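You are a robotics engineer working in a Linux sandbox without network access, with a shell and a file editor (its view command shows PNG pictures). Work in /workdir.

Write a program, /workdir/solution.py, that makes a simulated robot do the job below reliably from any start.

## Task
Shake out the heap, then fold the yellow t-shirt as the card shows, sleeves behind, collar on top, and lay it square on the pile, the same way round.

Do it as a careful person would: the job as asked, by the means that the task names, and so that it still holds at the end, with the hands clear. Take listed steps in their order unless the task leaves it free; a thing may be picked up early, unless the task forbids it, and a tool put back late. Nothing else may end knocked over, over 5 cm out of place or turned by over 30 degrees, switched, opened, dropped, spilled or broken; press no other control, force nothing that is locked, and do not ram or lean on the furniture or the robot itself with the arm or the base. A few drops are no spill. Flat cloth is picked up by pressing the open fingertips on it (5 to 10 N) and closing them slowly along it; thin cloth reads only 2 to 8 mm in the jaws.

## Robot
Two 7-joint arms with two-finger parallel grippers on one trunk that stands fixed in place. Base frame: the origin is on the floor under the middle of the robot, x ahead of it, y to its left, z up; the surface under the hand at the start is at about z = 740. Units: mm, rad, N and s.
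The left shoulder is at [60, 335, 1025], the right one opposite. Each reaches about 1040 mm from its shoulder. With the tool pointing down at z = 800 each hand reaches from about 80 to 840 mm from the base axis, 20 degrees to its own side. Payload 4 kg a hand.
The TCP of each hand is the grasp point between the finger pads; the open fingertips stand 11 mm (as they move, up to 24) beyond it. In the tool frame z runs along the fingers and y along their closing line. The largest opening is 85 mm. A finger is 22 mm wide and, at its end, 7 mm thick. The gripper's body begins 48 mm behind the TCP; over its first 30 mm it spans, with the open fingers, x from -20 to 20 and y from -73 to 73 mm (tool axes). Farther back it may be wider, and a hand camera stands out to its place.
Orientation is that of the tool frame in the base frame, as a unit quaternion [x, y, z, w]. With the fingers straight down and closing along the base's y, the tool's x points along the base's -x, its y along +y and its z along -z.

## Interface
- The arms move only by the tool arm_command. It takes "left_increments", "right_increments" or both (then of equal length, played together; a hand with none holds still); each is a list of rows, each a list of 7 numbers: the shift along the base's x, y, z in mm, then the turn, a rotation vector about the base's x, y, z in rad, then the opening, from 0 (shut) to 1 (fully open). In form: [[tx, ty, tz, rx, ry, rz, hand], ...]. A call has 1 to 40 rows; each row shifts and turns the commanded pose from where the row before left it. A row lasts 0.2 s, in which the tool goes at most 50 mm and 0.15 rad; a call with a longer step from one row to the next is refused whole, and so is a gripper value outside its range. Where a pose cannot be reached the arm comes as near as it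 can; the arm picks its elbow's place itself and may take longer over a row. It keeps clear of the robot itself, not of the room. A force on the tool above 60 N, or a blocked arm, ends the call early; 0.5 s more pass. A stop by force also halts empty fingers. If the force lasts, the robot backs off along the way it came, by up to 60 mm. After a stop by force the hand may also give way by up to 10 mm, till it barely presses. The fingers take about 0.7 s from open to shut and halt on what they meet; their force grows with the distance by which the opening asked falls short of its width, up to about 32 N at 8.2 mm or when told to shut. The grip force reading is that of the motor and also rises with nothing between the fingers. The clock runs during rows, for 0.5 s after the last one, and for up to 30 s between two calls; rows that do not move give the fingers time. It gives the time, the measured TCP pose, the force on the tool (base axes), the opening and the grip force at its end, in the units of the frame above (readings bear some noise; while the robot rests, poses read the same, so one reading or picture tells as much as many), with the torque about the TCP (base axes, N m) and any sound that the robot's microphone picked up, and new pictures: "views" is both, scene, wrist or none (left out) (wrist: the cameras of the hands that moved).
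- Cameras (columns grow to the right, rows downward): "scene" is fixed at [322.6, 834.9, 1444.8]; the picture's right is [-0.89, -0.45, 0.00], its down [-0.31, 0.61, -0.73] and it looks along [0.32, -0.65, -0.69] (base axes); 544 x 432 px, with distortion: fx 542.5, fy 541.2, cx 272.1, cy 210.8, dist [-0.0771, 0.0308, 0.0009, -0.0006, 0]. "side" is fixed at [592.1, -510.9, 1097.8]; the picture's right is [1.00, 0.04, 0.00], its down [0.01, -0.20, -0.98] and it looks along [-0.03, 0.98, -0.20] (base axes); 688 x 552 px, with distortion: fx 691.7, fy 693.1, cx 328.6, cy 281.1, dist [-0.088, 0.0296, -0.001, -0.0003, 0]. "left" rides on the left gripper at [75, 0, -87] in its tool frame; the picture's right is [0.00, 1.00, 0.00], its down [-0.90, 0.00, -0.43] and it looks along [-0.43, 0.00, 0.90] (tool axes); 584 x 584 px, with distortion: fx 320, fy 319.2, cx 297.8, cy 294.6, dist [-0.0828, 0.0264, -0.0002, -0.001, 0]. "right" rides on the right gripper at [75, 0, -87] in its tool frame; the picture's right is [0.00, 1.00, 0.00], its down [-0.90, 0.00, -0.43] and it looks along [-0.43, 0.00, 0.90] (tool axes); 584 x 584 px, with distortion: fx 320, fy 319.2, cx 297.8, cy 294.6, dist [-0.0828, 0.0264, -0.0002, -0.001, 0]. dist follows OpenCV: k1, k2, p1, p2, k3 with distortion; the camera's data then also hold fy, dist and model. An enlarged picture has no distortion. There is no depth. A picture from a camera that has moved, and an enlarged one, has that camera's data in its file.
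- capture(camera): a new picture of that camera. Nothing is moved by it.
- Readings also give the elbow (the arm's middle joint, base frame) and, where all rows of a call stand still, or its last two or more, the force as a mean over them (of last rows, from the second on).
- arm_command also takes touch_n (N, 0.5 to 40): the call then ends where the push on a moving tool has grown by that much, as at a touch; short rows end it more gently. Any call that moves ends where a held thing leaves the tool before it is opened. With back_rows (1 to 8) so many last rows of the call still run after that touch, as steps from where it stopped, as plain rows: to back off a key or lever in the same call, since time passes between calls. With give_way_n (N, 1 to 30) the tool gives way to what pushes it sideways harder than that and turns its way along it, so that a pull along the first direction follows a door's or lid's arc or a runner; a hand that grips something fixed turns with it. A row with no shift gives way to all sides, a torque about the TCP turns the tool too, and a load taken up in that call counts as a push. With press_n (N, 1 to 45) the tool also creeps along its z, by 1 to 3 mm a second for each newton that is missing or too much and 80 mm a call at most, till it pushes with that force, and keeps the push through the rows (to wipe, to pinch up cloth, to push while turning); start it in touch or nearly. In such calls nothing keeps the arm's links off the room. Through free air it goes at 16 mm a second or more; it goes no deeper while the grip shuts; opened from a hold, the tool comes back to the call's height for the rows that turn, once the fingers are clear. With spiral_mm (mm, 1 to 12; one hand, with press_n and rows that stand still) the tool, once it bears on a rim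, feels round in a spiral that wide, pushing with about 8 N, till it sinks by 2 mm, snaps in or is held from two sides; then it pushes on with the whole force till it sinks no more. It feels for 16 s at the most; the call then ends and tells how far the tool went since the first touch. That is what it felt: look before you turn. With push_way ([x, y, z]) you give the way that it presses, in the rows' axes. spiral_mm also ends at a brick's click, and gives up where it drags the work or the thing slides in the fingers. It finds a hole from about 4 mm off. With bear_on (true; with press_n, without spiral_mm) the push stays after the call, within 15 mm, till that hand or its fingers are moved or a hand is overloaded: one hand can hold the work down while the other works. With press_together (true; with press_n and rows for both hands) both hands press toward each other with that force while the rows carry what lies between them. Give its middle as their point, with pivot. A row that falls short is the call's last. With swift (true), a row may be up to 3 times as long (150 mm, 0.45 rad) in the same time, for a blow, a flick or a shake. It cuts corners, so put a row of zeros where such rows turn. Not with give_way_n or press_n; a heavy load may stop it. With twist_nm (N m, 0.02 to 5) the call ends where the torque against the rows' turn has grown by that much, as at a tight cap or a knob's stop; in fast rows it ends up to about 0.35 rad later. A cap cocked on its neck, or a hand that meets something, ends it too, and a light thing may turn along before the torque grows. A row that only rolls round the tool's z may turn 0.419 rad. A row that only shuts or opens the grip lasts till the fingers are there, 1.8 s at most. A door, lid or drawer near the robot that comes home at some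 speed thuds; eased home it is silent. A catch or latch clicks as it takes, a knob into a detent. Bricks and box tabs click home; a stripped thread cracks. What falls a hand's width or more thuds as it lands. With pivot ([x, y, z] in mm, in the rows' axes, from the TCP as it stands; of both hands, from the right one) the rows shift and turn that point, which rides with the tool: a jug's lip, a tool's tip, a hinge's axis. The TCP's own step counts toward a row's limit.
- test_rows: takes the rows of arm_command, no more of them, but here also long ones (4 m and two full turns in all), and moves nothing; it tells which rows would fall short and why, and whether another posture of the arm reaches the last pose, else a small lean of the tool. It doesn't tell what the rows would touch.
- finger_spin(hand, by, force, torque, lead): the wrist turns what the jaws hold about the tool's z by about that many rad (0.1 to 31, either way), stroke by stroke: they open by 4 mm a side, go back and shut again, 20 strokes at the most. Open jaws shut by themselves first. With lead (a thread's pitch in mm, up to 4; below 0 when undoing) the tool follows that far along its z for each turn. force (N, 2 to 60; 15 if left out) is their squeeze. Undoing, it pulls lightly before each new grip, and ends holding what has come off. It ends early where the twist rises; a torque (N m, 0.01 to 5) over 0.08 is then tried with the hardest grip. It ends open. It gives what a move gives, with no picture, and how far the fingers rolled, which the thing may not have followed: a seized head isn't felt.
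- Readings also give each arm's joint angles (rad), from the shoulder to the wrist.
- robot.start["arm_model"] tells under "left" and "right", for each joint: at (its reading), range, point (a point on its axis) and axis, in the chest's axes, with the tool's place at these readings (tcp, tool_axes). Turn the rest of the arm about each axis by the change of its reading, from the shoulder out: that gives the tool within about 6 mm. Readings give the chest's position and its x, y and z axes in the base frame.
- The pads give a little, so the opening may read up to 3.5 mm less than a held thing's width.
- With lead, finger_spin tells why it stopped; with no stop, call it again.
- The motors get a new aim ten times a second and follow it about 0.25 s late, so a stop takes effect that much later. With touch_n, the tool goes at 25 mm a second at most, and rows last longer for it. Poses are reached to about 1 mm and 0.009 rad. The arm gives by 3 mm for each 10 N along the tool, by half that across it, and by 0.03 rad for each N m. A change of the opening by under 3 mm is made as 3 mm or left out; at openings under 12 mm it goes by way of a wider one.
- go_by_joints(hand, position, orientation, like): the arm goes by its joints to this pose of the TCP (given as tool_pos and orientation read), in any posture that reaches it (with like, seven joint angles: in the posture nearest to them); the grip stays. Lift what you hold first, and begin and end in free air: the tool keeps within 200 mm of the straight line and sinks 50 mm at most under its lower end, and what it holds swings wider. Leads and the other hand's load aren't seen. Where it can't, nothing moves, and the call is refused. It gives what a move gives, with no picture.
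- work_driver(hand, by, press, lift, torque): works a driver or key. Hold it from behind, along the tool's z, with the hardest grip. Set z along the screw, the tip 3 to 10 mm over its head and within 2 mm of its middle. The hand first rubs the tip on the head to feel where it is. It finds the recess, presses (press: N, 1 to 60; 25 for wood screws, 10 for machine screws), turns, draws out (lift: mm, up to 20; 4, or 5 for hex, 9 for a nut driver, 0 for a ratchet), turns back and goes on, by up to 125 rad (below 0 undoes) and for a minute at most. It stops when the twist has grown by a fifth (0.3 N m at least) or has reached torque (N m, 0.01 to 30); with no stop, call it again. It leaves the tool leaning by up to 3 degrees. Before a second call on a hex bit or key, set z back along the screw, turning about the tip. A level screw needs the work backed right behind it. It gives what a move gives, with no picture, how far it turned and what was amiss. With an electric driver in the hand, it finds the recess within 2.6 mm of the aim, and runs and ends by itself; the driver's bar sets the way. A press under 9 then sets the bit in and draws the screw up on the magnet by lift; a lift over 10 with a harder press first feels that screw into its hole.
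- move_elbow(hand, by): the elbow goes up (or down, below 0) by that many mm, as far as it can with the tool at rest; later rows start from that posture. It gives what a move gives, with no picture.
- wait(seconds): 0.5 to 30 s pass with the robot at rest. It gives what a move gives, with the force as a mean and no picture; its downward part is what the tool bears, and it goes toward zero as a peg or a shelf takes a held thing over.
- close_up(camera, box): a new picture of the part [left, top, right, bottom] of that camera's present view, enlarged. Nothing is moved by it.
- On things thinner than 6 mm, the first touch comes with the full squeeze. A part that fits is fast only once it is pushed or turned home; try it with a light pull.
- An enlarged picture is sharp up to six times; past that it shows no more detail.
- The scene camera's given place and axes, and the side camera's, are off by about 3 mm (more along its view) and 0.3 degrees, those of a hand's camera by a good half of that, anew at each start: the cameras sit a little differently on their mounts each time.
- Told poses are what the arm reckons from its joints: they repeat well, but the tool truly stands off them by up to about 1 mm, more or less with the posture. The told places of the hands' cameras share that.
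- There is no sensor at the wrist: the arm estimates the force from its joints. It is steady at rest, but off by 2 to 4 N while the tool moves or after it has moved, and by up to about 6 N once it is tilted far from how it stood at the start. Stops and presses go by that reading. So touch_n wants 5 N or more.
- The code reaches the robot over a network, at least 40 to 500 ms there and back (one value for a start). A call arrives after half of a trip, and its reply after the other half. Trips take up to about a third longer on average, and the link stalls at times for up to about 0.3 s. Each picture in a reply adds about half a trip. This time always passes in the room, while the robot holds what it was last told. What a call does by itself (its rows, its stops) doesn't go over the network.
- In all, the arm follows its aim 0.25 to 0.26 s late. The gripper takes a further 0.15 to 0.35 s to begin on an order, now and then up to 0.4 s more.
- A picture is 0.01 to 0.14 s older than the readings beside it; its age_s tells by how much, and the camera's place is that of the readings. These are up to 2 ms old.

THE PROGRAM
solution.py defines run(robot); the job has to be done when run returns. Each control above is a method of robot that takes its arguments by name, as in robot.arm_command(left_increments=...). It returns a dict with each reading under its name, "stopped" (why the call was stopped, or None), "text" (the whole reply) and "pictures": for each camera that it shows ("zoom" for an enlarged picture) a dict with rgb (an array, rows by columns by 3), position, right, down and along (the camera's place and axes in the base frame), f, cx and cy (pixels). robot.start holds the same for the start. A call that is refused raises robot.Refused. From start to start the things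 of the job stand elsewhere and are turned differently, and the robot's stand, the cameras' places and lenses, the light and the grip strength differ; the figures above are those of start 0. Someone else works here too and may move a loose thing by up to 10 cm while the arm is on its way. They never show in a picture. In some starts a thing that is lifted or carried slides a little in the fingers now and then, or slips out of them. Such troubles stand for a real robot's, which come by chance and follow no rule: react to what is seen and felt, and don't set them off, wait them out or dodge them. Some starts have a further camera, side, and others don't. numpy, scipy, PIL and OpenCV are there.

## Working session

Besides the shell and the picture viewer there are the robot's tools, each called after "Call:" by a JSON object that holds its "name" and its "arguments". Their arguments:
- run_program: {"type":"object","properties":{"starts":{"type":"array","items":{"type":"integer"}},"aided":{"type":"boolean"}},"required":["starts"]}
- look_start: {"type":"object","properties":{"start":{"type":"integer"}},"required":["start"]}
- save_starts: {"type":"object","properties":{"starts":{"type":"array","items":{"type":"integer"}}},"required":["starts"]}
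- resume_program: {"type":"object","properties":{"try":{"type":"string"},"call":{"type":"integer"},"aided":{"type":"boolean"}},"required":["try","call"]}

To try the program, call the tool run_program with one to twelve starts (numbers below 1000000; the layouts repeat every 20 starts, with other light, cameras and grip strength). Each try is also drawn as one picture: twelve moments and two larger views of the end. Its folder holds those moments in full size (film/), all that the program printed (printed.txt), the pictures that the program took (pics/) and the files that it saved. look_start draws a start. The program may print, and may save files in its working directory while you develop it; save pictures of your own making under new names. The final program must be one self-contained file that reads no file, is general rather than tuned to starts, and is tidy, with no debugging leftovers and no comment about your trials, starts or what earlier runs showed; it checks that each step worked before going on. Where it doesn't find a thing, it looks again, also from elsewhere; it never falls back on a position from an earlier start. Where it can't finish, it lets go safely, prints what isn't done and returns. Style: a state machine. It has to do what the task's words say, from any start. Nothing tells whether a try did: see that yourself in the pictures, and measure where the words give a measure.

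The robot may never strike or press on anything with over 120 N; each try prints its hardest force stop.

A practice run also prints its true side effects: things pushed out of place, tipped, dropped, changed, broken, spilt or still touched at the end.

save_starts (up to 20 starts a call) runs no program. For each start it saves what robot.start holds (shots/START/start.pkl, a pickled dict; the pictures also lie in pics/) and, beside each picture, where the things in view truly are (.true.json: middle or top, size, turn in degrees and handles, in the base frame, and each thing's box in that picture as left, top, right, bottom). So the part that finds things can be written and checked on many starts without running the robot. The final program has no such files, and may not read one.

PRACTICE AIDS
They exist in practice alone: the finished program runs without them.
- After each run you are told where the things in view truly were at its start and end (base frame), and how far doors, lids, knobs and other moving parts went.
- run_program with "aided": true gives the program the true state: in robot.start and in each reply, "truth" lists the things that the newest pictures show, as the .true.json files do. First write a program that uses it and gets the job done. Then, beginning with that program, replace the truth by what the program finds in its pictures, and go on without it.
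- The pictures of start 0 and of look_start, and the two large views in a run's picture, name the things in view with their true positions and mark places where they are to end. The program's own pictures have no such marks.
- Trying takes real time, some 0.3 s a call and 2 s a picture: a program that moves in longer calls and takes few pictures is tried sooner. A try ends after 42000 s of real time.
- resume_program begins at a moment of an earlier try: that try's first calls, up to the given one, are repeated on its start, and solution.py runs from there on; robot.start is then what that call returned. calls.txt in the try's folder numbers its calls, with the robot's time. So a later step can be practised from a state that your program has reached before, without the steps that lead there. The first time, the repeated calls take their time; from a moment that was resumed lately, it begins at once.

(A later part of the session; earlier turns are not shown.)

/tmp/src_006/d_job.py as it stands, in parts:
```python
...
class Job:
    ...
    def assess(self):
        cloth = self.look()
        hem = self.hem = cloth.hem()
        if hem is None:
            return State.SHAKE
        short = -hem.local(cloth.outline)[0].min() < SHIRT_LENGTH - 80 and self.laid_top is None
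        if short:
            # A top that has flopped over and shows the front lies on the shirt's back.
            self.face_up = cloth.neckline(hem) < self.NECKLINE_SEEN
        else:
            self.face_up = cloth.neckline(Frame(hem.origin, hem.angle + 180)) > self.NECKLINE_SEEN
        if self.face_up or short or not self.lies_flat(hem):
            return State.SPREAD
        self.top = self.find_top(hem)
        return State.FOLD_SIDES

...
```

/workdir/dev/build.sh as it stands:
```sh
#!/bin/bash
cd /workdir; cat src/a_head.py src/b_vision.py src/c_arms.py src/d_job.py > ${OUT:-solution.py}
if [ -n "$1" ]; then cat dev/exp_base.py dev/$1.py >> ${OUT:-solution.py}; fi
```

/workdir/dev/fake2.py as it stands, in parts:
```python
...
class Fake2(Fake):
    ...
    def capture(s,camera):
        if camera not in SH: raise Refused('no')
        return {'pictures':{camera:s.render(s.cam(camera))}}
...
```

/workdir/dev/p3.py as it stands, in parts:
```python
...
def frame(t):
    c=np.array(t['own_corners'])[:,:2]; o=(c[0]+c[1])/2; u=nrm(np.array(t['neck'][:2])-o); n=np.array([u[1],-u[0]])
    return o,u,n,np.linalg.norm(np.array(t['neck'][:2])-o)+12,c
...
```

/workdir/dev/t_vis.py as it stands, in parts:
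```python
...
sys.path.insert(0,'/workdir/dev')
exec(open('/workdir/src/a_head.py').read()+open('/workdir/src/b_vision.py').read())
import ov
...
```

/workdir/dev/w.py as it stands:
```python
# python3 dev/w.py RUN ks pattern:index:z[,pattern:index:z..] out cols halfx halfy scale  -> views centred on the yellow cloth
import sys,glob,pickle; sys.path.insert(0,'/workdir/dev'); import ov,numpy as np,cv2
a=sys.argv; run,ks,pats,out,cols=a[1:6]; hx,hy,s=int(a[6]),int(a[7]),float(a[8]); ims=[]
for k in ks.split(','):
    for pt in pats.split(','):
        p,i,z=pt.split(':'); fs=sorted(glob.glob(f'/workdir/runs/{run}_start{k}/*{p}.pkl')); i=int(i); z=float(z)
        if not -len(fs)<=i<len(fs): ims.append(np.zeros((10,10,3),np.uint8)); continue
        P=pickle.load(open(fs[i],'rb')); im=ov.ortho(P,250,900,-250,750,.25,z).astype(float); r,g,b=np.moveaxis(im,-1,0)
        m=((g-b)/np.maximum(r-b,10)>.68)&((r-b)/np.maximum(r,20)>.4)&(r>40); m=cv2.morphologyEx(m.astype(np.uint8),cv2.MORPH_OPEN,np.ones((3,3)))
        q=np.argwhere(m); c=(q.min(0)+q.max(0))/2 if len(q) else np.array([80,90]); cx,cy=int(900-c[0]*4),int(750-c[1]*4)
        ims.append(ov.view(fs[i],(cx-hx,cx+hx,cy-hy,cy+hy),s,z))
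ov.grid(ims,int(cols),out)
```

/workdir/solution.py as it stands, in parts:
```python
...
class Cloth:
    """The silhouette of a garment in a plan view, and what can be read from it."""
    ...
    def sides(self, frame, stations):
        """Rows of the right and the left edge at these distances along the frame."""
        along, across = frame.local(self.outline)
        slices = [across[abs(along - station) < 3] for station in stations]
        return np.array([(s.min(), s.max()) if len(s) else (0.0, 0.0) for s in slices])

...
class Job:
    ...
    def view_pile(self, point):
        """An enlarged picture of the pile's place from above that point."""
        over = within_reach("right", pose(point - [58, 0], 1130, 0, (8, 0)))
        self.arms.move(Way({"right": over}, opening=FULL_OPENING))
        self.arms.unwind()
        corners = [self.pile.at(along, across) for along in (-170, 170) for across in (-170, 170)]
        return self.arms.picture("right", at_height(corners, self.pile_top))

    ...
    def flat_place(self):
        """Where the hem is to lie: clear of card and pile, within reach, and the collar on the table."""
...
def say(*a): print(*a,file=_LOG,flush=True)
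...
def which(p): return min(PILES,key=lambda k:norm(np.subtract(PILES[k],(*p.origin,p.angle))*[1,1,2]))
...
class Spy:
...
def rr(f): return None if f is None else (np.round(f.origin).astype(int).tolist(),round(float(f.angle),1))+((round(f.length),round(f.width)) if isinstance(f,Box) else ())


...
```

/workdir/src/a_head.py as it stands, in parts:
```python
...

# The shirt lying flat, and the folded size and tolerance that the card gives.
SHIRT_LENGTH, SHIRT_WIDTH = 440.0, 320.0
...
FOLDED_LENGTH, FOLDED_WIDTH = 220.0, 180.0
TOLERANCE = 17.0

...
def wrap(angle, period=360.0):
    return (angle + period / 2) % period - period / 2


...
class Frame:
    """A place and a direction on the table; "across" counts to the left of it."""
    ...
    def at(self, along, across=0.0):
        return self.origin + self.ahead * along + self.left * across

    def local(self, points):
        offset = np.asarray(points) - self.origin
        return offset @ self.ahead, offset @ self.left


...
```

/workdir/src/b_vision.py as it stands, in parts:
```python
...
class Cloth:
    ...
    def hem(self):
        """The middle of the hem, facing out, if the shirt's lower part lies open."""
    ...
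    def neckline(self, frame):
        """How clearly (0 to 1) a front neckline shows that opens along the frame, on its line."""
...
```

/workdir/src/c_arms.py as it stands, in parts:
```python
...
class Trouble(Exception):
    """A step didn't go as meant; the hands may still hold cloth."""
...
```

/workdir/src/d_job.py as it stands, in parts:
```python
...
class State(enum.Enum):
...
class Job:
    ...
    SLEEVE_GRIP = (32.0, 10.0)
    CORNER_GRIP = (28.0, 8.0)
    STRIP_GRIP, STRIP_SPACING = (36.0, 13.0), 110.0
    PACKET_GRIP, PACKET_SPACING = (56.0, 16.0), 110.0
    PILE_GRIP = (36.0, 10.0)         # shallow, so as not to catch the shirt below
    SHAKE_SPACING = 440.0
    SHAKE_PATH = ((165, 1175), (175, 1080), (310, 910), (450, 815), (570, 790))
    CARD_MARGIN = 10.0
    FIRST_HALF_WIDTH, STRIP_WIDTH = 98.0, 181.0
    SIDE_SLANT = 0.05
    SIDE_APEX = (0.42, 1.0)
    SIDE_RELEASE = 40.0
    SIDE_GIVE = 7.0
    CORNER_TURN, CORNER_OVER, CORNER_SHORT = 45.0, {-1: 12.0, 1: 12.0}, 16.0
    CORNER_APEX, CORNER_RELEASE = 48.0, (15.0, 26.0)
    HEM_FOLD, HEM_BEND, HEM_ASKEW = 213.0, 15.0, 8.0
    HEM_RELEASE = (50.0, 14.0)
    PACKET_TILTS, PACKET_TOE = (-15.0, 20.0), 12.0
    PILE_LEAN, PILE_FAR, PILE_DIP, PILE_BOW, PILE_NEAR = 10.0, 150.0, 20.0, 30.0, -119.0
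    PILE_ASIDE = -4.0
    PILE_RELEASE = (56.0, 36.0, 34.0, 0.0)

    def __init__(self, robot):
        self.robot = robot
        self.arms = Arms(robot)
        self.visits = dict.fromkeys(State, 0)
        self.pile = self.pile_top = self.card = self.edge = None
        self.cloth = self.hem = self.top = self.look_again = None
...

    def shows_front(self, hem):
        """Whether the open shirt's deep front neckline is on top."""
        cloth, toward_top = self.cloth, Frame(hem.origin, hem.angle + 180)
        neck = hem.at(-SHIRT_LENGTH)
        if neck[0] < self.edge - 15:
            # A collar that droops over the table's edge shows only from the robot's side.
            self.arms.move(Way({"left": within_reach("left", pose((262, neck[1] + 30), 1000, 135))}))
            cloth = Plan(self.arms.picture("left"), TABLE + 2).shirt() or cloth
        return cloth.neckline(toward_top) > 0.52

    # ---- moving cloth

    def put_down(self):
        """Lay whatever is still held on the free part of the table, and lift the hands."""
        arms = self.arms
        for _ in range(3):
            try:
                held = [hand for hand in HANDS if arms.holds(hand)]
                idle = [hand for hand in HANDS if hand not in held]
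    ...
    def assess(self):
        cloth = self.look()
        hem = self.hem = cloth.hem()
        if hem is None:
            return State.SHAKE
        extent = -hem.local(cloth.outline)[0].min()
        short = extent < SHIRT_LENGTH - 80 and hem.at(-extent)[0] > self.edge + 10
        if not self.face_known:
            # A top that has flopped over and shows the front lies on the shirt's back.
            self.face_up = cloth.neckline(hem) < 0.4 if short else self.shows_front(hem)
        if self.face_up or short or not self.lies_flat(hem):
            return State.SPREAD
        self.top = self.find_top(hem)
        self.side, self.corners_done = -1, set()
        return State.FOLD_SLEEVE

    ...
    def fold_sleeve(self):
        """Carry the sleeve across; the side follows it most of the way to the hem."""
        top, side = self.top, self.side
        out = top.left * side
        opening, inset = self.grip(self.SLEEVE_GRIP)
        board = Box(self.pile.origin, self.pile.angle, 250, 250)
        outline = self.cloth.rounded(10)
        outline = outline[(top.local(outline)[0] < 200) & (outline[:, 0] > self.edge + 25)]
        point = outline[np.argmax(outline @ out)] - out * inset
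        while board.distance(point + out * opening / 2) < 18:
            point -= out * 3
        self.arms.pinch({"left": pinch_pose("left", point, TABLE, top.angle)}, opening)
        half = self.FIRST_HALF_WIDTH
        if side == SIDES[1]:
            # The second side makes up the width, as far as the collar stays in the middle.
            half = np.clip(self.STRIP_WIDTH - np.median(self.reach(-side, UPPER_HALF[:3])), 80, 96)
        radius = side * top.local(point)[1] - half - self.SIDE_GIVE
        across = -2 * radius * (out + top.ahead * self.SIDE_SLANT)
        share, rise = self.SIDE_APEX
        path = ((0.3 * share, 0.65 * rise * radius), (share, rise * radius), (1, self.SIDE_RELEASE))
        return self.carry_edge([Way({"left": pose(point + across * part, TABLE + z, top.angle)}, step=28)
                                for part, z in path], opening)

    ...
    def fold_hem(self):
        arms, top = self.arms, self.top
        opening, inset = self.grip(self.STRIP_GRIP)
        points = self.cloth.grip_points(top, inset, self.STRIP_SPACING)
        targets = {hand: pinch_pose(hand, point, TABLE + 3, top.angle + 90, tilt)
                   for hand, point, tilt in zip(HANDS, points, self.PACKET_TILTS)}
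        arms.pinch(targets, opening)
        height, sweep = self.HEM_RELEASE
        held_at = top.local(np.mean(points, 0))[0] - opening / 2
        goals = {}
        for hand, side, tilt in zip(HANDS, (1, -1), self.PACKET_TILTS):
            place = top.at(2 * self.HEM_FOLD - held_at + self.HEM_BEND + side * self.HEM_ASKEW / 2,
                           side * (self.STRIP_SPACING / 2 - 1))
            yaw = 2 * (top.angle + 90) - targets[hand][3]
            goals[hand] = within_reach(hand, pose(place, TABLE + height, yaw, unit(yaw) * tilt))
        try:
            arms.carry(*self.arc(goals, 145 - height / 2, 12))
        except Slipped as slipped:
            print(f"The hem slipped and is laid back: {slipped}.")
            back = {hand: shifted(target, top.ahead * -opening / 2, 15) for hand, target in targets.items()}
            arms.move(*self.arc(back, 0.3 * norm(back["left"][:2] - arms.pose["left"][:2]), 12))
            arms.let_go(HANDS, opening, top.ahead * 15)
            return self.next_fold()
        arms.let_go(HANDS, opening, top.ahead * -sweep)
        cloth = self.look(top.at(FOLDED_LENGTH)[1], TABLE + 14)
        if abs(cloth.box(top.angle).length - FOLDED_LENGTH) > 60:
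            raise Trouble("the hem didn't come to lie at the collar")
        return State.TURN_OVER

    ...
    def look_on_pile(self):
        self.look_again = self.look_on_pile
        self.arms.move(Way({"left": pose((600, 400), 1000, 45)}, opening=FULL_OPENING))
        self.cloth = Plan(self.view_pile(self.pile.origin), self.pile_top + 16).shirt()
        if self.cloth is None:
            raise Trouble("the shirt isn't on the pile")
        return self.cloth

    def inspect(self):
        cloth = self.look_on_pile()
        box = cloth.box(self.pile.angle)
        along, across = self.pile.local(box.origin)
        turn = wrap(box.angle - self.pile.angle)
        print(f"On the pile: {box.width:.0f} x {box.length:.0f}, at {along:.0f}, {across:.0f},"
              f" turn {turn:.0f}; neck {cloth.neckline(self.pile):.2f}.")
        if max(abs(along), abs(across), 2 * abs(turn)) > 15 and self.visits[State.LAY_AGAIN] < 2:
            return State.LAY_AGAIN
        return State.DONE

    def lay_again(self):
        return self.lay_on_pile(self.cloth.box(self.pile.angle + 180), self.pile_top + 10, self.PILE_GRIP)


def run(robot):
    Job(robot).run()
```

```bash
cd /workdir; cp -r src src_015; python3 - <<'E'
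import re
p='src/d_job.py'; s=open(p).read()
def rep(a,b,n=1):
    global s
    assert s.count(a)==n,(a,s.count(a)); s=s.replace(a,b)
rep("FIRST_HALF_WIDTH, STRIP_WIDTH = 98.0, 181.0","FIRST_HALF_WIDTH, STRIP_WIDTH = 95.0, 181.0")
rep("UPPER_HALF[:3])), 80, 96)","UPPER_HALF[:3])), 82, 96)")
rep("HEM_FOLD, HEM_BEND, HEM_ASKEW = 213.0, 15.0, 8.0","HEM_HALF, HEM_BEND, HEM_ASKEW = 225.0, 15.0, 8.0")
rep("20.0, 30.0, -119.0","20.0, 30.0, -115.0")
rep("PILE_ASIDE = -4.0","PILE_ASIDE = -3.0")
rep("""        held_at = top.local(np.mean(points, 0))[0] - opening / 2
""","""        hem = top.local(np.mean(points, 0))[0] + inset
        landing = hem - 2 * self.HEM_HALF + self.HEM_BEND + inset + opening / 2
""")
rep("""            place = top.at(2 * self.HEM_FOLD - held_at + self.HEM_BEND + side * self.HEM_ASKEW / 2,
                           side * (self.STRIP_SPACING / 2 - 1))
""","""            place = top.at(landing + side * self.HEM_ASKEW / 2, side * (self.STRIP_SPACING / 2 - 1))
""")
a=s.index("    def shows_front(self, hem):"); b=s.index("    # ---- moving cloth")
s=s[:a]+s[b:]
rep("""            # A top that has flopped over and shows the front lies on the shirt's back.
            self.face_up = cloth.neckline(hem) < 0.4 if short else self.shows_front(hem)
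""","""            if short:
                # A top that has flopped over shows the other face than the rest.
                self.face_up = cloth.neckline(hem) < 0.4
            else:
                self.face_up = cloth.neckline(Frame(hem.origin, hem.angle + 180)) > 0.52
""")
a=s.index("    def inspect(self):"); b=s.index("    def lay_again(self):")
s=s[:a]+'''    def inspect(self):
        cloth, pile = self.look_on_pile(), self.pile
        box = cloth.box(pile.angle)
        size = max(abs(box.length - pile.length), abs(box.width - pile.width))
        shift = max(map(abs, pile.local(box.origin)))
        turn = abs(wrap(box.angle - pile.angle))
        if size > 1.6 * TOLERANCE:
            raise Trouble("the shirt has come unfolded on the pile")
        square = shift + 1.5 * turn < TOLERANCE
        if not square and not self.visits[State.LAY_AGAIN]:
            return State.LAY_AGAIN
        print(f"The shirt is {box.width:.0f} x {box.length:.0f} mm, {shift:.0f} mm and {turn:.0f} degrees off the pile.")
        for done, what in ((size < TOLERANCE, "it hasn't the size of the others"),
                           (square, "it doesn't lie square on the pile"),
                           (cloth.neckline(pile) > 0.4, "its collar doesn't show in the middle")):
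            if not done:
                print(f"Not done: {what}.")
        return State.DONE

'''+s[b:]
rep("square = shift + 1.5 * turn < TOLERANCE","square = shift + turn < TOLERANCE")
open(p,'w').write(s)
p='src/a_head.py'; s=open(p).read()
rep("# The shirt lying flat, and the folded size and tolerance that the card gives.","# The shirt lying flat, the folded size that the card gives, and how far size and place may be off.")
rep("TOLERANCE = 17.0","TOLERANCE = 25.0")
open(p,'w').write(s)
E
grep -n "TOLERANCE" src/*.py; cat dev/fake2.py | head -80
```

```text
src/a_head.py:25:TOLERANCE = 25.0
src/d_job.py:556:        if size > 1.6 * TOLERANCE:
src/d_job.py:558:        square = shift + turn < TOLERANCE
src/d_job.py:562:        for done, what in ((size < TOLERANCE, "it hasn't the size of the others"),
# dry run with a scripted flat-fold shirt and synthetic pictures
import sys,os,pickle,json,copy,math,numpy as np,cv2
sys.path.insert(0,'/workdir/dev')
from fake import *
CARD={0:((769,564),(846,149)),1:((835,615),(705,215)),2:((862,600),(862,180)),3:((815,620),(750,205)),4:((742,530),(790,115)),5:((850,585),(785,175)),6:((797,565),(785,145)),7:((840,605),(730,220)),8:((860,600),(797,185)),9:((790,540),(800,120)),10:((805,595),(750,180)),11:((758,600),(800,190)),12:((813,545),(830,125)),13:((850,630),(722,225)),14:((795,650),(800,235)),15:((790,585),(775,170)),16:((825,520),(830,105)),17:((760,560),(820,145)),18:((745,540),(850,130)),19:((705,575),(800,160))}
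HALF=[(0,55),(17,90),(30,150),(92,245),(160,205),(178,160),(440,160)]
SHIRT=np.array(HALF+[(u,-v) for u,v in HALF[::-1]]+[(12,0)],float)
U=lambda a:np.array([math.cos(math.radians(a)),math.sin(math.radians(a))])
def clip(P,o,n):
    out=[]
    for a,b in zip(P,np.roll(P,-1,0)):
        da,db=(a-o)@n,(b-o)@n
        if da>=0: out.append(a)
        if da*db<0: out.append(a+(b-a)*da/(da-db))
    return np.array(out)
class Fake2(Fake):
    def __init__(s,k,verbose=False):
        Fake.__init__(s,k); s.k=k; s.st['stopped']=None; T=s.start['truth']
        b=[t for t in T if 'blue' in t['name']][0]; s.pile=(np.array(b['centre'][:2]),b['yaw']+90)
        y=[t for t in T if 'yellow' in t['name']][0]; c=np.array(y['own_corners'])[2:,:2]; e=(c[0]-c[1])/np.linalg.norm(c[0]-c[1]); n=np.array([-e[1],e[0]]); m=c.mean(0)
        s.polys=[np.array([c[0]+22*e+12*n,m+30*e+80*n,m-30*e+80*n,c[1]-22*e+12*n,c[1]-22*e-12*n,m-80*n,c[0]+22*e-12*n])]
        s.neck=None; s.z=742; s.held={}; s.phase=0; s.A=k in(0,2,3,4,7,8,12,14,15); s.face_up=not s.A; s.maxz=0
    def tip(s,h): return np.array(s.st[h+'_tool_pos'])+22*Rot.from_quat(s.st[h+'_orientation']).apply([0,0,1.])
    def place(s,hem,ang,cut=0):
        a,l=U(ang),U(ang+90); P=hem+np.outer(SHIRT[:,0]-440,a)+np.outer(SHIRT[:,1],l)
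        s.polys=[clip(P,hem-a*(440-cut),a)] if cut else [P]
        return a,l
    def arm_command(s,**kw):
        before={h:s.tip(h) for h in SH}
        if 'press_n' in kw:
            for h in SH:
                if h+'_increments' in kw: s.held[h]=s.tip(h)[:2]; s.w=85*kw[h+'_increments'][0][6]
        rel=[h for h in s.held if h+'_increments' in kw and 'press_n' not in kw and kw[h+'_increments'][0][6]>0]
        if rel:
            A=np.mean([s.held[h] for h in rel],0); B=np.mean([before[h][:2] for h in rel],0)
            if len(rel)==2: d=before['left'][:2]-before['right'][:2]; ang=math.degrees(math.atan2(d[1],d[0]))-90
            f=sys._getframe(); N=set()
            while f: N.add(f.f_code.co_name); f=f.f_back
            if 'pinch' in N: pass
            elif 'shake' in N:
                a,l=s.place(B+U(ang)*235,ang,150); s.neck=(B+U(ang)*(235-130),ang) if s.A else None; s.z=742
            elif 'spread' in N: s.place(B+U(ang)*34,ang); s.neck=None; s.hem=(B+U(ang)*34,ang); s.z=742
            elif 'fold_corner' in N:
                hem,ang=s.hem; a,l=U(ang),U(ang+90); g=np.sign((A-hem)@l); s.polys=[P for P in s.polys if abs((P.mean(0)-hem)@l-g*113)>20]
            elif 'fold_sleeve' in N:
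                hem,ang=s.hem; a,l=U(ang),U(ang+90); g=np.sign((A-hem)@l); s.polys[0]=clip(s.polys[0],hem+l*g*88,-l*g); s.polys.append(np.array([hem+l*g*85-a*150,hem+l*g*85,hem+l*g*160-a*40]))
            elif 'fold_hem' in N:
                n=(B-A)/np.linalg.norm(B-A); o=(A+B)/2
                if 'fold_hem' in N: o=o+n*s.w/4
                s.polys=[clip(s.polys[0],o,n)]
            else:
                a,l=U(ang),U(ang+90); c=B-a*(37 if 'turn_over' in N else 17)+a*110+l*(12 if 'turn_over' in N else 0); s.polys=[np.array([c+a*i*110+l*j*90 for i,j in((1,1),(1,-1),(-1,-1),(-1,1))])]; s.z=812; s.neck=(c+a*125,ang)
            s.held={}
        st=Fake.arm_command(s,**kw); st['stopped']=None; return st
    def go_by_joints(s,**kw): print('   go_by_joints',kw['hand']); return s.st
    def cam(s,h):
        q=Rot.from_quat(s.st[h+'_orientation']); p=np.array(s.st[h+'_tool_pos'])
        return dict(position=p+q.apply([75,0,-87]),right=q.apply([0,1,0.]),down=q.apply([-.9027,0,-.4303]),along=q.apply([-.4303,0,.9027]),f=320.,cx=292.,cy=292.)
    def render(s,c):
        im=np.zeros((584,584,3),np.uint8); im[:]=(90,90,95)
        def px(P,z):
            d=np.column_stack([P,np.broadcast_to(z,len(P))])-c['position']; w=np.maximum(d@c['along'],30)
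            return np.int32(np.stack([c['f']*(d@c['right'])/w+c['cx'],c['f']*(d@c['down'])/w+c['cy']],-1)*16)
        fill=lambda P,z,col:cv2.fillPoly(im,[px(np.array(P,float),z)],col,cv2.LINE_AA,4)
        def arc(o,ang,z,col): cv2.polylines(im,[px(np.array([o+60*U(ang+t) for t in range(100,261,5)]),z)],False,col,1,cv2.LINE_AA,4)
        fill([(347,-500),(347,1000),(950,1000),(950,-500)],740,(150,105,65))
        a,b=np.array(CARD[s.k],float); fill([a,b,b+[20,0],a+[20,0]],np.array([740,740,860,860]),(225,225,220))
        o,ang=s.pile; R=lambda L,W:[o+U(ang)*i*L/2+U(ang+90)*j*W/2 for i,j in((1,1),(1,-1),(-1,-1),(-1,1))]
        fill(R(240,240),754,(120,120,120)); fill(R(218,182),796,(60,90,170)); arc(o+U(ang)*120,ang,796,(35,55,110))
        for P in s.polys: fill(P,s.z,(220,190,50))
        if s.neck: arc(*s.neck,s.z,(160,135,35))
        return {**c,'rgb':np.clip(im+np.random.randn(584,584,3)*2,0,255).astype(np.uint8)}
    def capture(s,camera):
        if camera not in SH: raise Refused('no')
        return {'pictures':{camera:s.render(s.cam(camera))}}
    def close_up(s,camera,box):
        assert 0<=box[0]<box[2]<=584 and 0<=box[1]<box[3]<=584,box
        c=s.cam(camera); g=584/(box[2]-box[0]); c.update(f=c['f']*g,cx=(c['cx']-box[0])*g,cy=(c['cy']-box[1])*g)
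        return {'pictures':{'zoom':s.render(c)}}
if __name__=='__main__':
```

```bash
cd /workdir; cat > dev/exp12.py <<'E'


VAR={}
class Exp(Job):
    MAX_VISITS={State.SHAKE:3,State.SPREAD:4,State.FOLD_SLEEVE:5,State.FOLD_CORNER:5,State.TURN_OVER:3}
    def __init__(self,robot):
        Job.__init__(self,robot); A=self.arms; p0=A.pinch
        def pinch(t,o,**kw):
            say('     targets',{h:np.round(v).astype(int).tolist() for h,v in t.items()}); return p0(t,o,**kw)
        A.pinch=pinch
    def snap(self,*cams):
        for c in cams:
            try: self.robot.capture(camera=c)
            except self.robot.Refused: pass
    def edges(self): return self.cloth.sides(self.top,np.arange(20.,421,40)).round().astype(int).T.tolist()
    def survey(self):
        s=Job.survey(self); k=which(self.pile); v=VAR.get(k,{}); say('     layout',k,v)
        for a,b in v.items(): setattr(self,a,b)
        say('     pile',rr(self.pile),round(self.pile_top,1),'edge',self.edge,'place',rr(self.flat_place())); return s
    def assess(self):
        s=Job.assess(self); say('     assess',s.name,'hem',rr(self.hem),'face_up',self.face_up,'top',rr(self.top))
        return s
    def fold_sleeve(self):
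        say('     sleeve',self.side,self.edges()); return Job.fold_sleeve(self)
    def fold_corner(self):
        say('     corner',self.side,'top',rr(self.top),self.edges()); return Job.fold_corner(self)
    def fold_hem(self):
        say('     strip top',rr(self.top),self.edges())
        s=Job.fold_hem(self); say('     packet',rr(self.cloth.box(self.top.angle))); return s
    def inspect(self):
        say('     pile',rr(self.pile),round(self.pile_top,1))
        s=Job.inspect(self); b=self.cloth.box(self.pile.angle)
        say('     final',rr(b),np.round(self.pile.local(b.origin)),round(wrap(b.angle-self.pile.angle),1))
        self.view_pile(self.pile.origin+[0,-90]); self.snap('side','scene')
        return s
_nk=Cloth.neckline
def _neckline(self,frame):
    v=_nk(self,frame); say('     neckline',round(v,2),round(frame.angle)); return v
Cloth.neckline=_neckline
def run(robot):
    j=Exp(Spy(robot)); j.robot.job=j
    try: j.run()
    except Exception: say(traceback.format_exc()); print('CRASH',traceback.format_exc()[-60:])
E
dev/build.sh; sed -n 80,100p dev/fake2.py; python3 dev/fake2.py 2 3 10 2>&1 | tail -30 | cut -c1-200; dev/build.sh exp12; python3 -m py_compile solution.py
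```

```text
if __name__=='__main__':
    src=open('/workdir/solution.py').read()
    for k in map(int,sys.argv[1:]):
        d=f'/tmp/dry/{k}'; os.system(f'rm -rf {d}; mkdir -p {d}'); os.chdir(d); g={'__name__':'sol'}
        import types; m=types.ModuleType('sol'); sys.modules['sol']=m; exec(compile(src,'solution.py','exec'),m.__dict__)
        print('==',k); f=Fake2(k); m.run(f); print('   time',round(f.st['time_s']),'calls',f.n,'pile',f.pile)
        if os.path.exists('log.txt'):
            L=open('log.txt').read().split('\n')
            for i,l in enumerate(L):
                if 'WARN' in l: print('  ',L[i-1][:L[i-1].find('t=')],l.strip())
== 2
   go_by_joints left
   go_by_joints left
   go_by_joints left
   go_by_joints left
   go_by_joints left
   go_by_joints left
   go_by_joints left
   go_by_joints left
   go_by_joints left
   go_by_joints left
   go_by_joints left
   go_by_joints left
   go_by_joints left
The shirt is 179 x 218 mm, 9 mm and 0 degrees off the pile.
   time 143 calls 58 pile (array([613.,  -4.]), 10.0)
== 3
The shirt is 179 x 218 mm, 9 mm and 0 degrees off the pile.
   time 142 calls 58 pile (array([615.,  -6.]), -17.0)
== 10
The shirt is 179 x 219 mm, 9 mm and 0 degrees off the pile.
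   time 147 calls 58 pile (array([632.,  -5.]), 14.0)
```

Call:
{"name": "run_program", "arguments": {"starts": [120,121,122,123,124,125,126,127,128,129,130,131], "aided": false}}

```text
start 120: the program ran to its end; ended at 206 s after 100 calls; force stops 0; side effects: none; picture: runs/016_start120/film.png
truly, at the start (base frame, mm): small yellow t-shirt middle [569.0, 439.0, 772.0], its own corners (two of the hem, then the upper outer ends) [[490.0, 434.0, 741.0], [562.0, 443.0, 741.0], [618.0, 341.0, 741.0], [514.0, 516.0, 741.0]], the middle of its top edge [653.0, 417.0, 745.0], 20% lying open; small folded blue t-shirt middle [511.0, -29.0, 785.0], turned -92.0 degrees; small folded cream t-shirt middle [509.0, -40.0, 764.0], turned -95.0 degrees; shirt pile board middle [509.0, -34.0, 747.0], turned -93.0 degrees
truly, at the end (base frame, mm): small yellow t-shirt middle [493.0, -31.0, 812.0], its own corners (two of the hem, then the upper outer ends) [[592.0, -17.0, 807.0], [576.0, -67.0, 806.0], [543.0, -41.0, 817.0], [513.0, -58.0, 812.0]], the middle of its top edge [607.0, -28.0, 797.0], 25% lying open; t-shirt folding card middle [899.0, 372.0, 873.0], turned -79.0 degrees; small folded blue t-shirt middle [511.0, -29.0, 785.0], turned -92.0 degrees; small folded cream t-shirt middle [509.0, -40.0, 764.0], turned -95.0 degrees; shirt pile board middle [509.0, -34.0, 747.0], turned -93.0 degrees
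The shirt is 177 x 228 mm, 1 mm and 0 degrees off the pile.

start 121: the program ran to its end; ended at 202 s after 91 calls; force stops 0; side effects: none; picture: runs/016_start121/film.png
truly, at the start (base frame, mm): small yellow t-shirt middle [563.0, 421.0, 772.0], its own corners (two of the hem, then the upper outer ends) [[642.0, 425.0, 741.0], [570.0, 416.0, 741.0], [514.0, 519.0, 741.0], [618.0, 344.0, 741.0]], the middle of its top edge [479.0, 443.0, 745.0], 20% lying open; small folded blue t-shirt middle [505.0, -7.0, 785.0], turned -79.0 degrees; small folded cream t-shirt middle [507.0, -9.0, 764.0], turned -82.0 degrees; shirt pile board middle [505.0, -12.0, 747.0], turned -80.0 degrees
truly, at the end (base frame, mm): small yellow t-shirt middle [491.0, -7.0, 810.0], its own corners (two of the hem, then the upper outer ends) [[585.0, 27.0, 806.0], [598.0, -48.0, 803.0], [510.0, 44.0, 817.0], [501.0, -25.0, 814.0]], the middle of its top edge [601.0, 29.0, 797.0], 28% lying open; t-shirt folding card middle [853.0, 397.0, 873.0], turned -108.0 degrees; small folded blue t-shirt middle [505.0, -7.0, 785.0], turned -79.0 degrees; small folded cream t-shirt middle [507.0, -9.0, 764.0], turned -82.0 degrees; shirt pile board middle [505.0, -12.0, 747.0], turned -80.0 degrees
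The shirt is 196 x 228 mm, 2 mm and 1 degrees off the pile.

start 122: the program ran to its end; ended at 201 s after 100 calls; force stops 0; side effects: none; picture: runs/016_start122/film.png
truly, at the start (base frame, mm): small yellow t-shirt middle [569.0, 439.0, 772.0], its own corners (two of the hem, then the upper outer ends) [[490.0, 434.0, 741.0], [562.0, 443.0, 741.0], [618.0, 341.0, 741.0], [514.0, 516.0, 741.0]], the middle of its top edge [653.0, 417.0, 745.0], 20% lying open; small folded blue t-shirt middle [613.0, -4.0, 785.0], turned -80.0 degrees; small folded cream t-shirt middle [615.0, -6.0, 764.0], turned -83.0 degrees; shirt pile board middle [613.0, -9.0, 747.0], turned -82.0 degrees
truly, at the end (base frame, mm): small yellow t-shirt middle [601.0, -6.0, 809.0], its own corners (two of the hem, then the upper outer ends) [[697.0, 37.0, 804.0], [703.0, -21.0, 805.0], [616.0, 58.0, 811.0], [633.0, -55.0, 809.0]], the middle of its top edge [710.0, 16.0, 801.0], 25% lying open; small folded blue t-shirt middle [613.0, -4.0, 785.0], turned -80.0 degrees; t-shirt folding card middle [945.0, 442.0, 873.0], turned -91.0 degrees; small folded cream t-shirt middle [615.0, -6.0, 764.0], turned -83.0 degrees; shirt pile board middle [613.0, -9.0, 747.0], turned -82.0 degrees
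The shirt is 174 x 223 mm, 3 mm and 1 degrees off the pile.

start 123: the program ran to its end; ended at 217 s after 101 calls; force stops 0; side effects: none; picture: runs/016_start123/film.png
truly, at the start (base frame, mm): small yellow t-shirt middle [569.0, 439.0, 772.0], its own corners (two of the hem, then the upper outer ends) [[490.0, 434.0, 741.0], [562.0, 443.0, 741.0], [618.0, 341.0, 741.0], [514.0, 516.0, 741.0]], the middle of its top edge [653.0, 417.0, 745.0], 20% lying open; small folded blue t-shirt middle [615.0, -6.0, 785.0], turned -107.0 degrees; small folded cream t-shirt middle [610.0, -13.0, 764.0], turned -110.0 degrees; shirt pile board middle [612.0, -10.0, 747.0], turned -108.0 degrees
truly, at the end (base frame, mm): small yellow t-shirt middle [601.0, -6.0, 811.0], its own corners (two of the hem, then the upper outer ends) [[696.0, -26.0, 810.0], [697.0, -83.0, 817.0], [638.0, 3.0, 817.0], [604.0, -33.0, 816.0]], the middle of its top edge [704.0, -30.0, 815.0], 26% lying open; t-shirt folding card middle [882.0, 477.0, 873.0], turned -99.0 degrees; small folded blue t-shirt middle [615.0, -6.0, 785.0], turned -107.0 degrees; small folded cream t-shirt middle [610.0, -13.0, 764.0], turned -110.0 degrees; shirt pile board middle [612.0, -10.0, 747.0], turned -108.0 degrees
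The shirt is 190 x 220 mm, 3 mm and 4 degrees off the pile.

start 124: the program ran to its end; ended at 203 s after 100 calls; force stops 0; side effects: none; picture: runs/016_start124/film.png
truly, at the start (base frame, mm): small yellow t-shirt middle [569.0, 439.0, 772.0], its own corners (two of the hem, then the upper outer ends) [[490.0, 434.0, 741.0], [562.0, 443.0, 741.0], [618.0, 341.0, 741.0], [514.0, 516.0, 741.0]], the middle of its top edge [653.0, 417.0, 745.0], 20% lying open; small folded blue t-shirt middle [536.0, -6.0, 785.0], turned -97.0 degrees; small folded cream t-shirt middle [533.0, -21.0, 764.0], turned -100.0 degrees; shirt pile board middle [534.0, -11.0, 747.0], turned -99.0 degrees
truly, at the end (base frame, mm): small yellow t-shirt middle [518.0, 2.0, 813.0], its own corners (two of the hem, then the upper outer ends) [[611.0, 26.0, 810.0], [622.0, -54.0, 806.0], [542.0, 37.0, 813.0], [550.0, -38.0, 817.0]], the middle of its top edge [630.0, 1.0, 800.0], 24% lying open; t-shirt folding card middle [863.0, 342.0, 873.0], turned -81.0 degrees; small folded blue t-shirt middle [536.0, -6.0, 785.0], turned -97.0 degrees; small folded cream t-shirt middle [533.0, -21.0, 764.0], turned -100.0 degrees; shirt pile board middle [534.0, -11.0, 747.0], turned -99.0 degrees
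The shirt is 182 x 219 mm, 8 mm and 11 degrees off the pile.

start 125: the program ran to its end; ended at 245 s after 106 calls; force stops 0; side effects: none; picture: runs/016_start125/film.png
truly, at the start (base frame, mm): small yellow t-shirt middle [563.0, 421.0, 772.0], its own corners (two of the hem, then the upper outer ends) [[642.0, 425.0, 741.0], [570.0, 416.0, 741.0], [514.0, 519.0, 741.0], [618.0, 344.0, 741.0]], the middle of its top edge [479.0, 443.0, 745.0], 20% lying open; small folded blue t-shirt middle [559.0, -3.0, 785.0], turned -87.0 degrees; small folded cream t-shirt middle [559.0, -10.0, 764.0], turned -90.0 degrees; shirt pile board middle [558.0, -8.0, 747.0], turned -89.0 degrees
truly, at the end (base frame, mm): small yellow t-shirt middle [545.0, 1.0, 811.0], its own corners (two of the hem, then the upper outer ends) [[642.0, 18.0, 806.0], [638.0, -44.0, 805.0], [563.0, 45.0, 824.0], [573.0, -39.0, 816.0]], the middle of its top edge [660.0, 12.0, 797.0], 25% lying open; t-shirt folding card middle [916.0, 368.0, 873.0], turned -99.0 degrees; small folded blue t-shirt middle [559.0, -3.0, 785.0], turned -87.0 degrees; small folded cream t-shirt middle [559.0, -10.0, 764.0], turned -90.0 degrees; shirt pile board middle [558.0, -8.0, 747.0], turned -89.0 degrees
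Missed in 'lay the shirt flat, face down': the right hand caught too little cloth.
The shirt is 176 x 227 mm, 2 mm and 1 degrees off the pile.

start 126: the program ran to its end; ended at 201 s after 99 calls; force stops 0; side effects: none; picture: runs/016_start126/film.png
truly, at the start (base frame, mm): small yellow t-shirt middle [563.0, 421.0, 772.0], its own corners (two of the hem, then the upper outer ends) [[642.0, 425.0, 741.0], [570.0, 416.0, 741.0], [514.0, 519.0, 741.0], [618.0, 344.0, 741.0]], the middle of its top edge [479.0, 443.0, 745.0], 20% lying open; small folded blue t-shirt middle [596.0, -9.0, 785.0], turned -73.0 degrees; small folded cream t-shirt middle [598.0, -12.0, 764.0], turned -76.0 degrees; shirt pile board middle [596.0, -14.0, 747.0], turned -74.0 degrees
truly, at the end (base frame, mm): small yellow t-shirt middle [589.0, -18.0, 811.0], its own corners (two of the hem, then the upper outer ends) [[682.0, 14.0, 803.0], [690.0, -32.0, 804.0], [584.0, 35.0, 813.0], [631.0, -33.0, 822.0]], the middle of its top edge [695.0, 9.0, 797.0], 25% lying open; t-shirt folding card middle [890.0, 356.0, 873.0], turned -92.0 degrees; small folded blue t-shirt middle [596.0, -9.0, 785.0], turned -73.0 degrees; small folded cream t-shirt middle [598.0, -12.0, 764.0], turned -76.0 degrees; shirt pile board middle [596.0, -14.0, 747.0], turned -74.0 degrees
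The shirt is 180 x 221 mm, 8 mm and 2 degrees off the pile.

start 127: the program ran to its end; ended at 222 s after 100 calls; force stops 0; side effects: none; picture: runs/016_start127/film.png
truly, at the start (base frame, mm): small yellow t-shirt middle [569.0, 439.0, 772.0], its own corners (two of the hem, then the upper outer ends) [[490.0, 434.0, 741.0], [562.0, 443.0, 741.0], [618.0, 341.0, 741.0], [514.0, 516.0, 741.0]], the middle of its top edge [653.0, 417.0, 745.0], 20% lying open; small folded blue t-shirt middle [606.0, -1.0, 785.0], turned -66.0 degrees; small folded cream t-shirt middle [608.0, -10.0, 764.0], turned -68.0 degrees; shirt pile board middle [607.0, -6.0, 747.0], turned -67.0 degrees
truly, at the end (base frame, mm): small yellow t-shirt middle [599.0, -6.0, 809.0], its own corners (two of the hem, then the upper outer ends) [[677.0, 69.0, 807.0], [714.0, -11.0, 803.0], [642.0, 9.0, 806.0], [642.0, -32.0, 810.0]], the middle of its top edge [700.0, 39.0, 800.0], 27% lying open; t-shirt folding card middle [889.0, 449.0, 873.0], turned -106.0 degrees; small folded blue t-shirt middle [606.0, -1.0, 785.0], turned -66.0 degrees; small folded cream t-shirt middle [608.0, -10.0, 764.0], turned -68.0 degrees; shirt pile board middle [607.0, -6.0, 747.0], turned -67.0 degrees
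The shirt is 187 x 222 mm, 5 mm and 1 degrees off the pile.

start 128: the program ran to its end; ended at 187 s after 100 calls; force stops 0; side effects: none; picture: runs/016_start128/film.png
truly, at the start (base frame, mm): small yellow t-shirt middle [569.0, 439.0, 772.0], its own corners (two of the hem, then the upper outer ends) [[490.0, 434.0, 741.0], [562.0, 443.0, 741.0], [618.0, 341.0, 741.0], [514.0, 516.0, 741.0]], the middle of its top edge [653.0, 417.0, 745.0], 20% lying open; small folded blue t-shirt middle [575.0, -2.0, 785.0], turned -99.0 degrees; small folded cream t-shirt middle [572.0, -15.0, 764.0], turned -102.0 degrees; shirt pile board middle [573.0, -7.0, 747.0], turned -100.0 degrees
truly, at the end (base frame, mm): small yellow t-shirt middle [549.0, -2.0, 811.0], its own corners (two of the hem, then the upper outer ends) [[666.0, 19.0, 799.0], [641.0, -70.0, 806.0], [597.0, -22.0, 819.0], [549.0, -12.0, 806.0]], the middle of its top edge [650.0, -29.0, 798.0], 26% lying open; t-shirt folding card middle [909.0, 383.0, 873.0], turned -100.0 degrees; small folded blue t-shirt middle [575.0, -2.0, 785.0], turned -99.0 degrees; small folded cream t-shirt middle [572.0, -15.0, 764.0], turned -102.0 degrees; shirt pile board middle [573.0, -7.0, 747.0], turned -100.0 degrees
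The shirt is 192 x 220 mm, 9 mm and 2 degrees off the pile.

start 129: the program ran to its end; ended at 195 s after 100 calls; force stops 0; side effects: none; picture: runs/016_start129/film.png
truly, at the start (base frame, mm): small yellow t-shirt middle [563.0, 421.0, 772.0], its own corners (two of the hem, then the upper outer ends) [[642.0, 425.0, 741.0], [570.0, 416.0, 741.0], [514.0, 519.0, 741.0], [618.0, 344.0, 741.0]], the middle of its top edge [479.0, 443.0, 745.0], 20% lying open; small folded blue t-shirt middle [626.0, -36.0, 785.0], turned -87.0 degrees; small folded cream t-shirt middle [627.0, -44.0, 764.0], turned -90.0 degrees; shirt pile board middle [625.0, -41.0, 747.0], turned -88.0 degrees
truly, at the end (base frame, mm): small yellow t-shirt middle [610.0, -39.0, 811.0], its own corners (two of the hem, then the upper outer ends) [[696.0, -25.0, 819.0], [709.0, -79.0, 803.0], [621.0, 17.0, 821.0], [616.0, -72.0, 805.0]], the middle of its top edge [719.0, -39.0, 797.0], 25% lying open; t-shirt folding card middle [898.0, 344.0, 873.0], turned -87.0 degrees; small folded blue t-shirt middle [626.0, -36.0, 785.0], turned -87.0 degrees; small folded cream t-shirt middle [627.0, -44.0, 764.0], turned -90.0 degrees; shirt pile board middle [625.0, -41.0, 747.0], turned -88.0 degrees
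The shirt is 174 x 218 mm, 4 mm and 2 degrees off the pile.

start 130: the program ran to its end; ended at 221 s after 99 calls; force stops 0; side effects: none; picture: runs/016_start130/film.png
truly, at the start (base frame, mm): small yellow t-shirt middle [563.0, 421.0, 772.0], its own corners (two of the hem, then the upper outer ends) [[642.0, 425.0, 741.0], [570.0, 416.0, 741.0], [514.0, 519.0, 741.0], [618.0, 344.0, 741.0]], the middle of its top edge [479.0, 443.0, 745.0], 20% lying open; small folded blue t-shirt middle [632.0, -5.0, 785.0], turned -76.0 degrees; small folded cream t-shirt middle [634.0, -7.0, 764.0], turned -78.0 degrees; shirt pile board middle [632.0, -10.0, 747.0], turned -77.0 degrees
truly, at the end (base frame, mm): small yellow t-shirt middle [619.0, -14.0, 810.0], its own corners (two of the hem, then the upper outer ends) [[703.0, 21.0, 807.0], [732.0, -16.0, 807.0], [618.0, 40.0, 819.0], [617.0, -20.0, 810.0]], the middle of its top edge [732.0, 16.0, 799.0], 26% lying open; t-shirt folding card middle [871.0, 382.0, 873.0], turned -99.0 degrees; small folded blue t-shirt middle [632.0, -5.0, 785.0], turned -76.0 degrees; small folded cream t-shirt middle [634.0, -7.0, 764.0], turned -78.0 degrees; shirt pile board middle [632.0, -10.0, 747.0], turned -77.0 degrees
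The shirt is 184 x 223 mm, 4 mm and 4 degrees off the pile.

start 131: the program ran to its end; ended at 204 s after 100 calls; force stops 0; side effects: none; picture: runs/016_start131/film.png
truly, at the start (base frame, mm): small yellow t-shirt middle [563.0, 421.0, 772.0], its own corners (two of the hem, then the upper outer ends) [[642.0, 425.0, 741.0], [570.0, 416.0, 741.0], [514.0, 519.0, 741.0], [618.0, 344.0, 741.0]], the middle of its top edge [479.0, 443.0, 745.0], 20% lying open; small folded blue t-shirt middle [600.0, -15.0, 785.0], turned -74.0 degrees; small folded cream t-shirt middle [602.0, -18.0, 764.0], turned -77.0 degrees; shirt pile board middle [600.0, -20.0, 747.0], turned -76.0 degrees
truly, at the end (base frame, mm): small yellow t-shirt middle [586.0, -25.0, 812.0], its own corners (two of the hem, then the upper outer ends) [[674.0, 14.0, 807.0], [693.0, -46.0, 802.0], [594.0, 29.0, 823.0], [627.0, -42.0, 815.0]], the middle of its top edge [691.0, 11.0, 797.0], 26% lying open; t-shirt folding card middle [872.0, 411.0, 873.0], turned -84.0 degrees; small folded blue t-shirt middle [599.0, -15.0, 785.0], turned -74.0 degrees; small folded cream t-shirt middle [602.0, -18.0, 764.0], turned -77.0 degrees; shirt pile board middle [600.0, -20.0, 747.0], turned -76.0 degrees
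The shirt is 181 x 225 mm, 6 mm and 1 degrees off the pile.
```

```bash
cd /workdir; cp -r src src_016; python3 dev/w.py 016 120,121,122,123,124,125,126,127,128,129,130,131 "inspect_rightzoom:0:812" out/b.png 4 150 150 1.35; for k in $(seq 120 131); do echo -n "$k "; grep -E "final" runs/016_start$k/log.txt | cut -c1-150 | tr '\n' ' '; grep -B1 final runs/016_start$k/log.txt | head -1; done
```

```text
120      final ([509, -28], -1.5, 228, 177) [-1.  1.] 0.3      neckline 0.79 -2
121      final ([507, -7], 12.3, 228, 196) [ 2. -1.] 1.2      neckline 0.94 11
122      final ([616, -3], 10.0, 223, 174) [ 3. -2.] 0.5      neckline 0.88 9
123      final ([615, -9], -12.8, 220, 190) [ 2. -3.] 3.9      neckline 0.75 -17
124      final ([528, 1], 4.2, 219, 182) [-7.  8.] 11.3      neckline 0.78 -7
125      final ([557, 5], 1.6, 227, 176) [2. 2.] -1.4      neckline 0.89 3
126      final ([597, -16], 14.7, 221, 180) [ 2. -8.] -2.4      neckline 0.89 17
127      final ([612, -2], 25.2, 222, 187) [ 5. -3.] 0.8      neckline 0.87 24
128      final ([566, 1], -10.4, 220, 192) [-9. -1.] -1.6      neckline 0.82 -9
129      final ([620, -38], 0.6, 218, 174) [-3. -4.] -2.3      neckline 0.85 3
130      final ([634, -9], 17.9, 223, 184) [ 0. -4.] 3.7      neckline 0.91 14
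131      final ([597, -24], 17.2, 225, 181) [-3. -6.] 1.2      neckline 0.87 16
```

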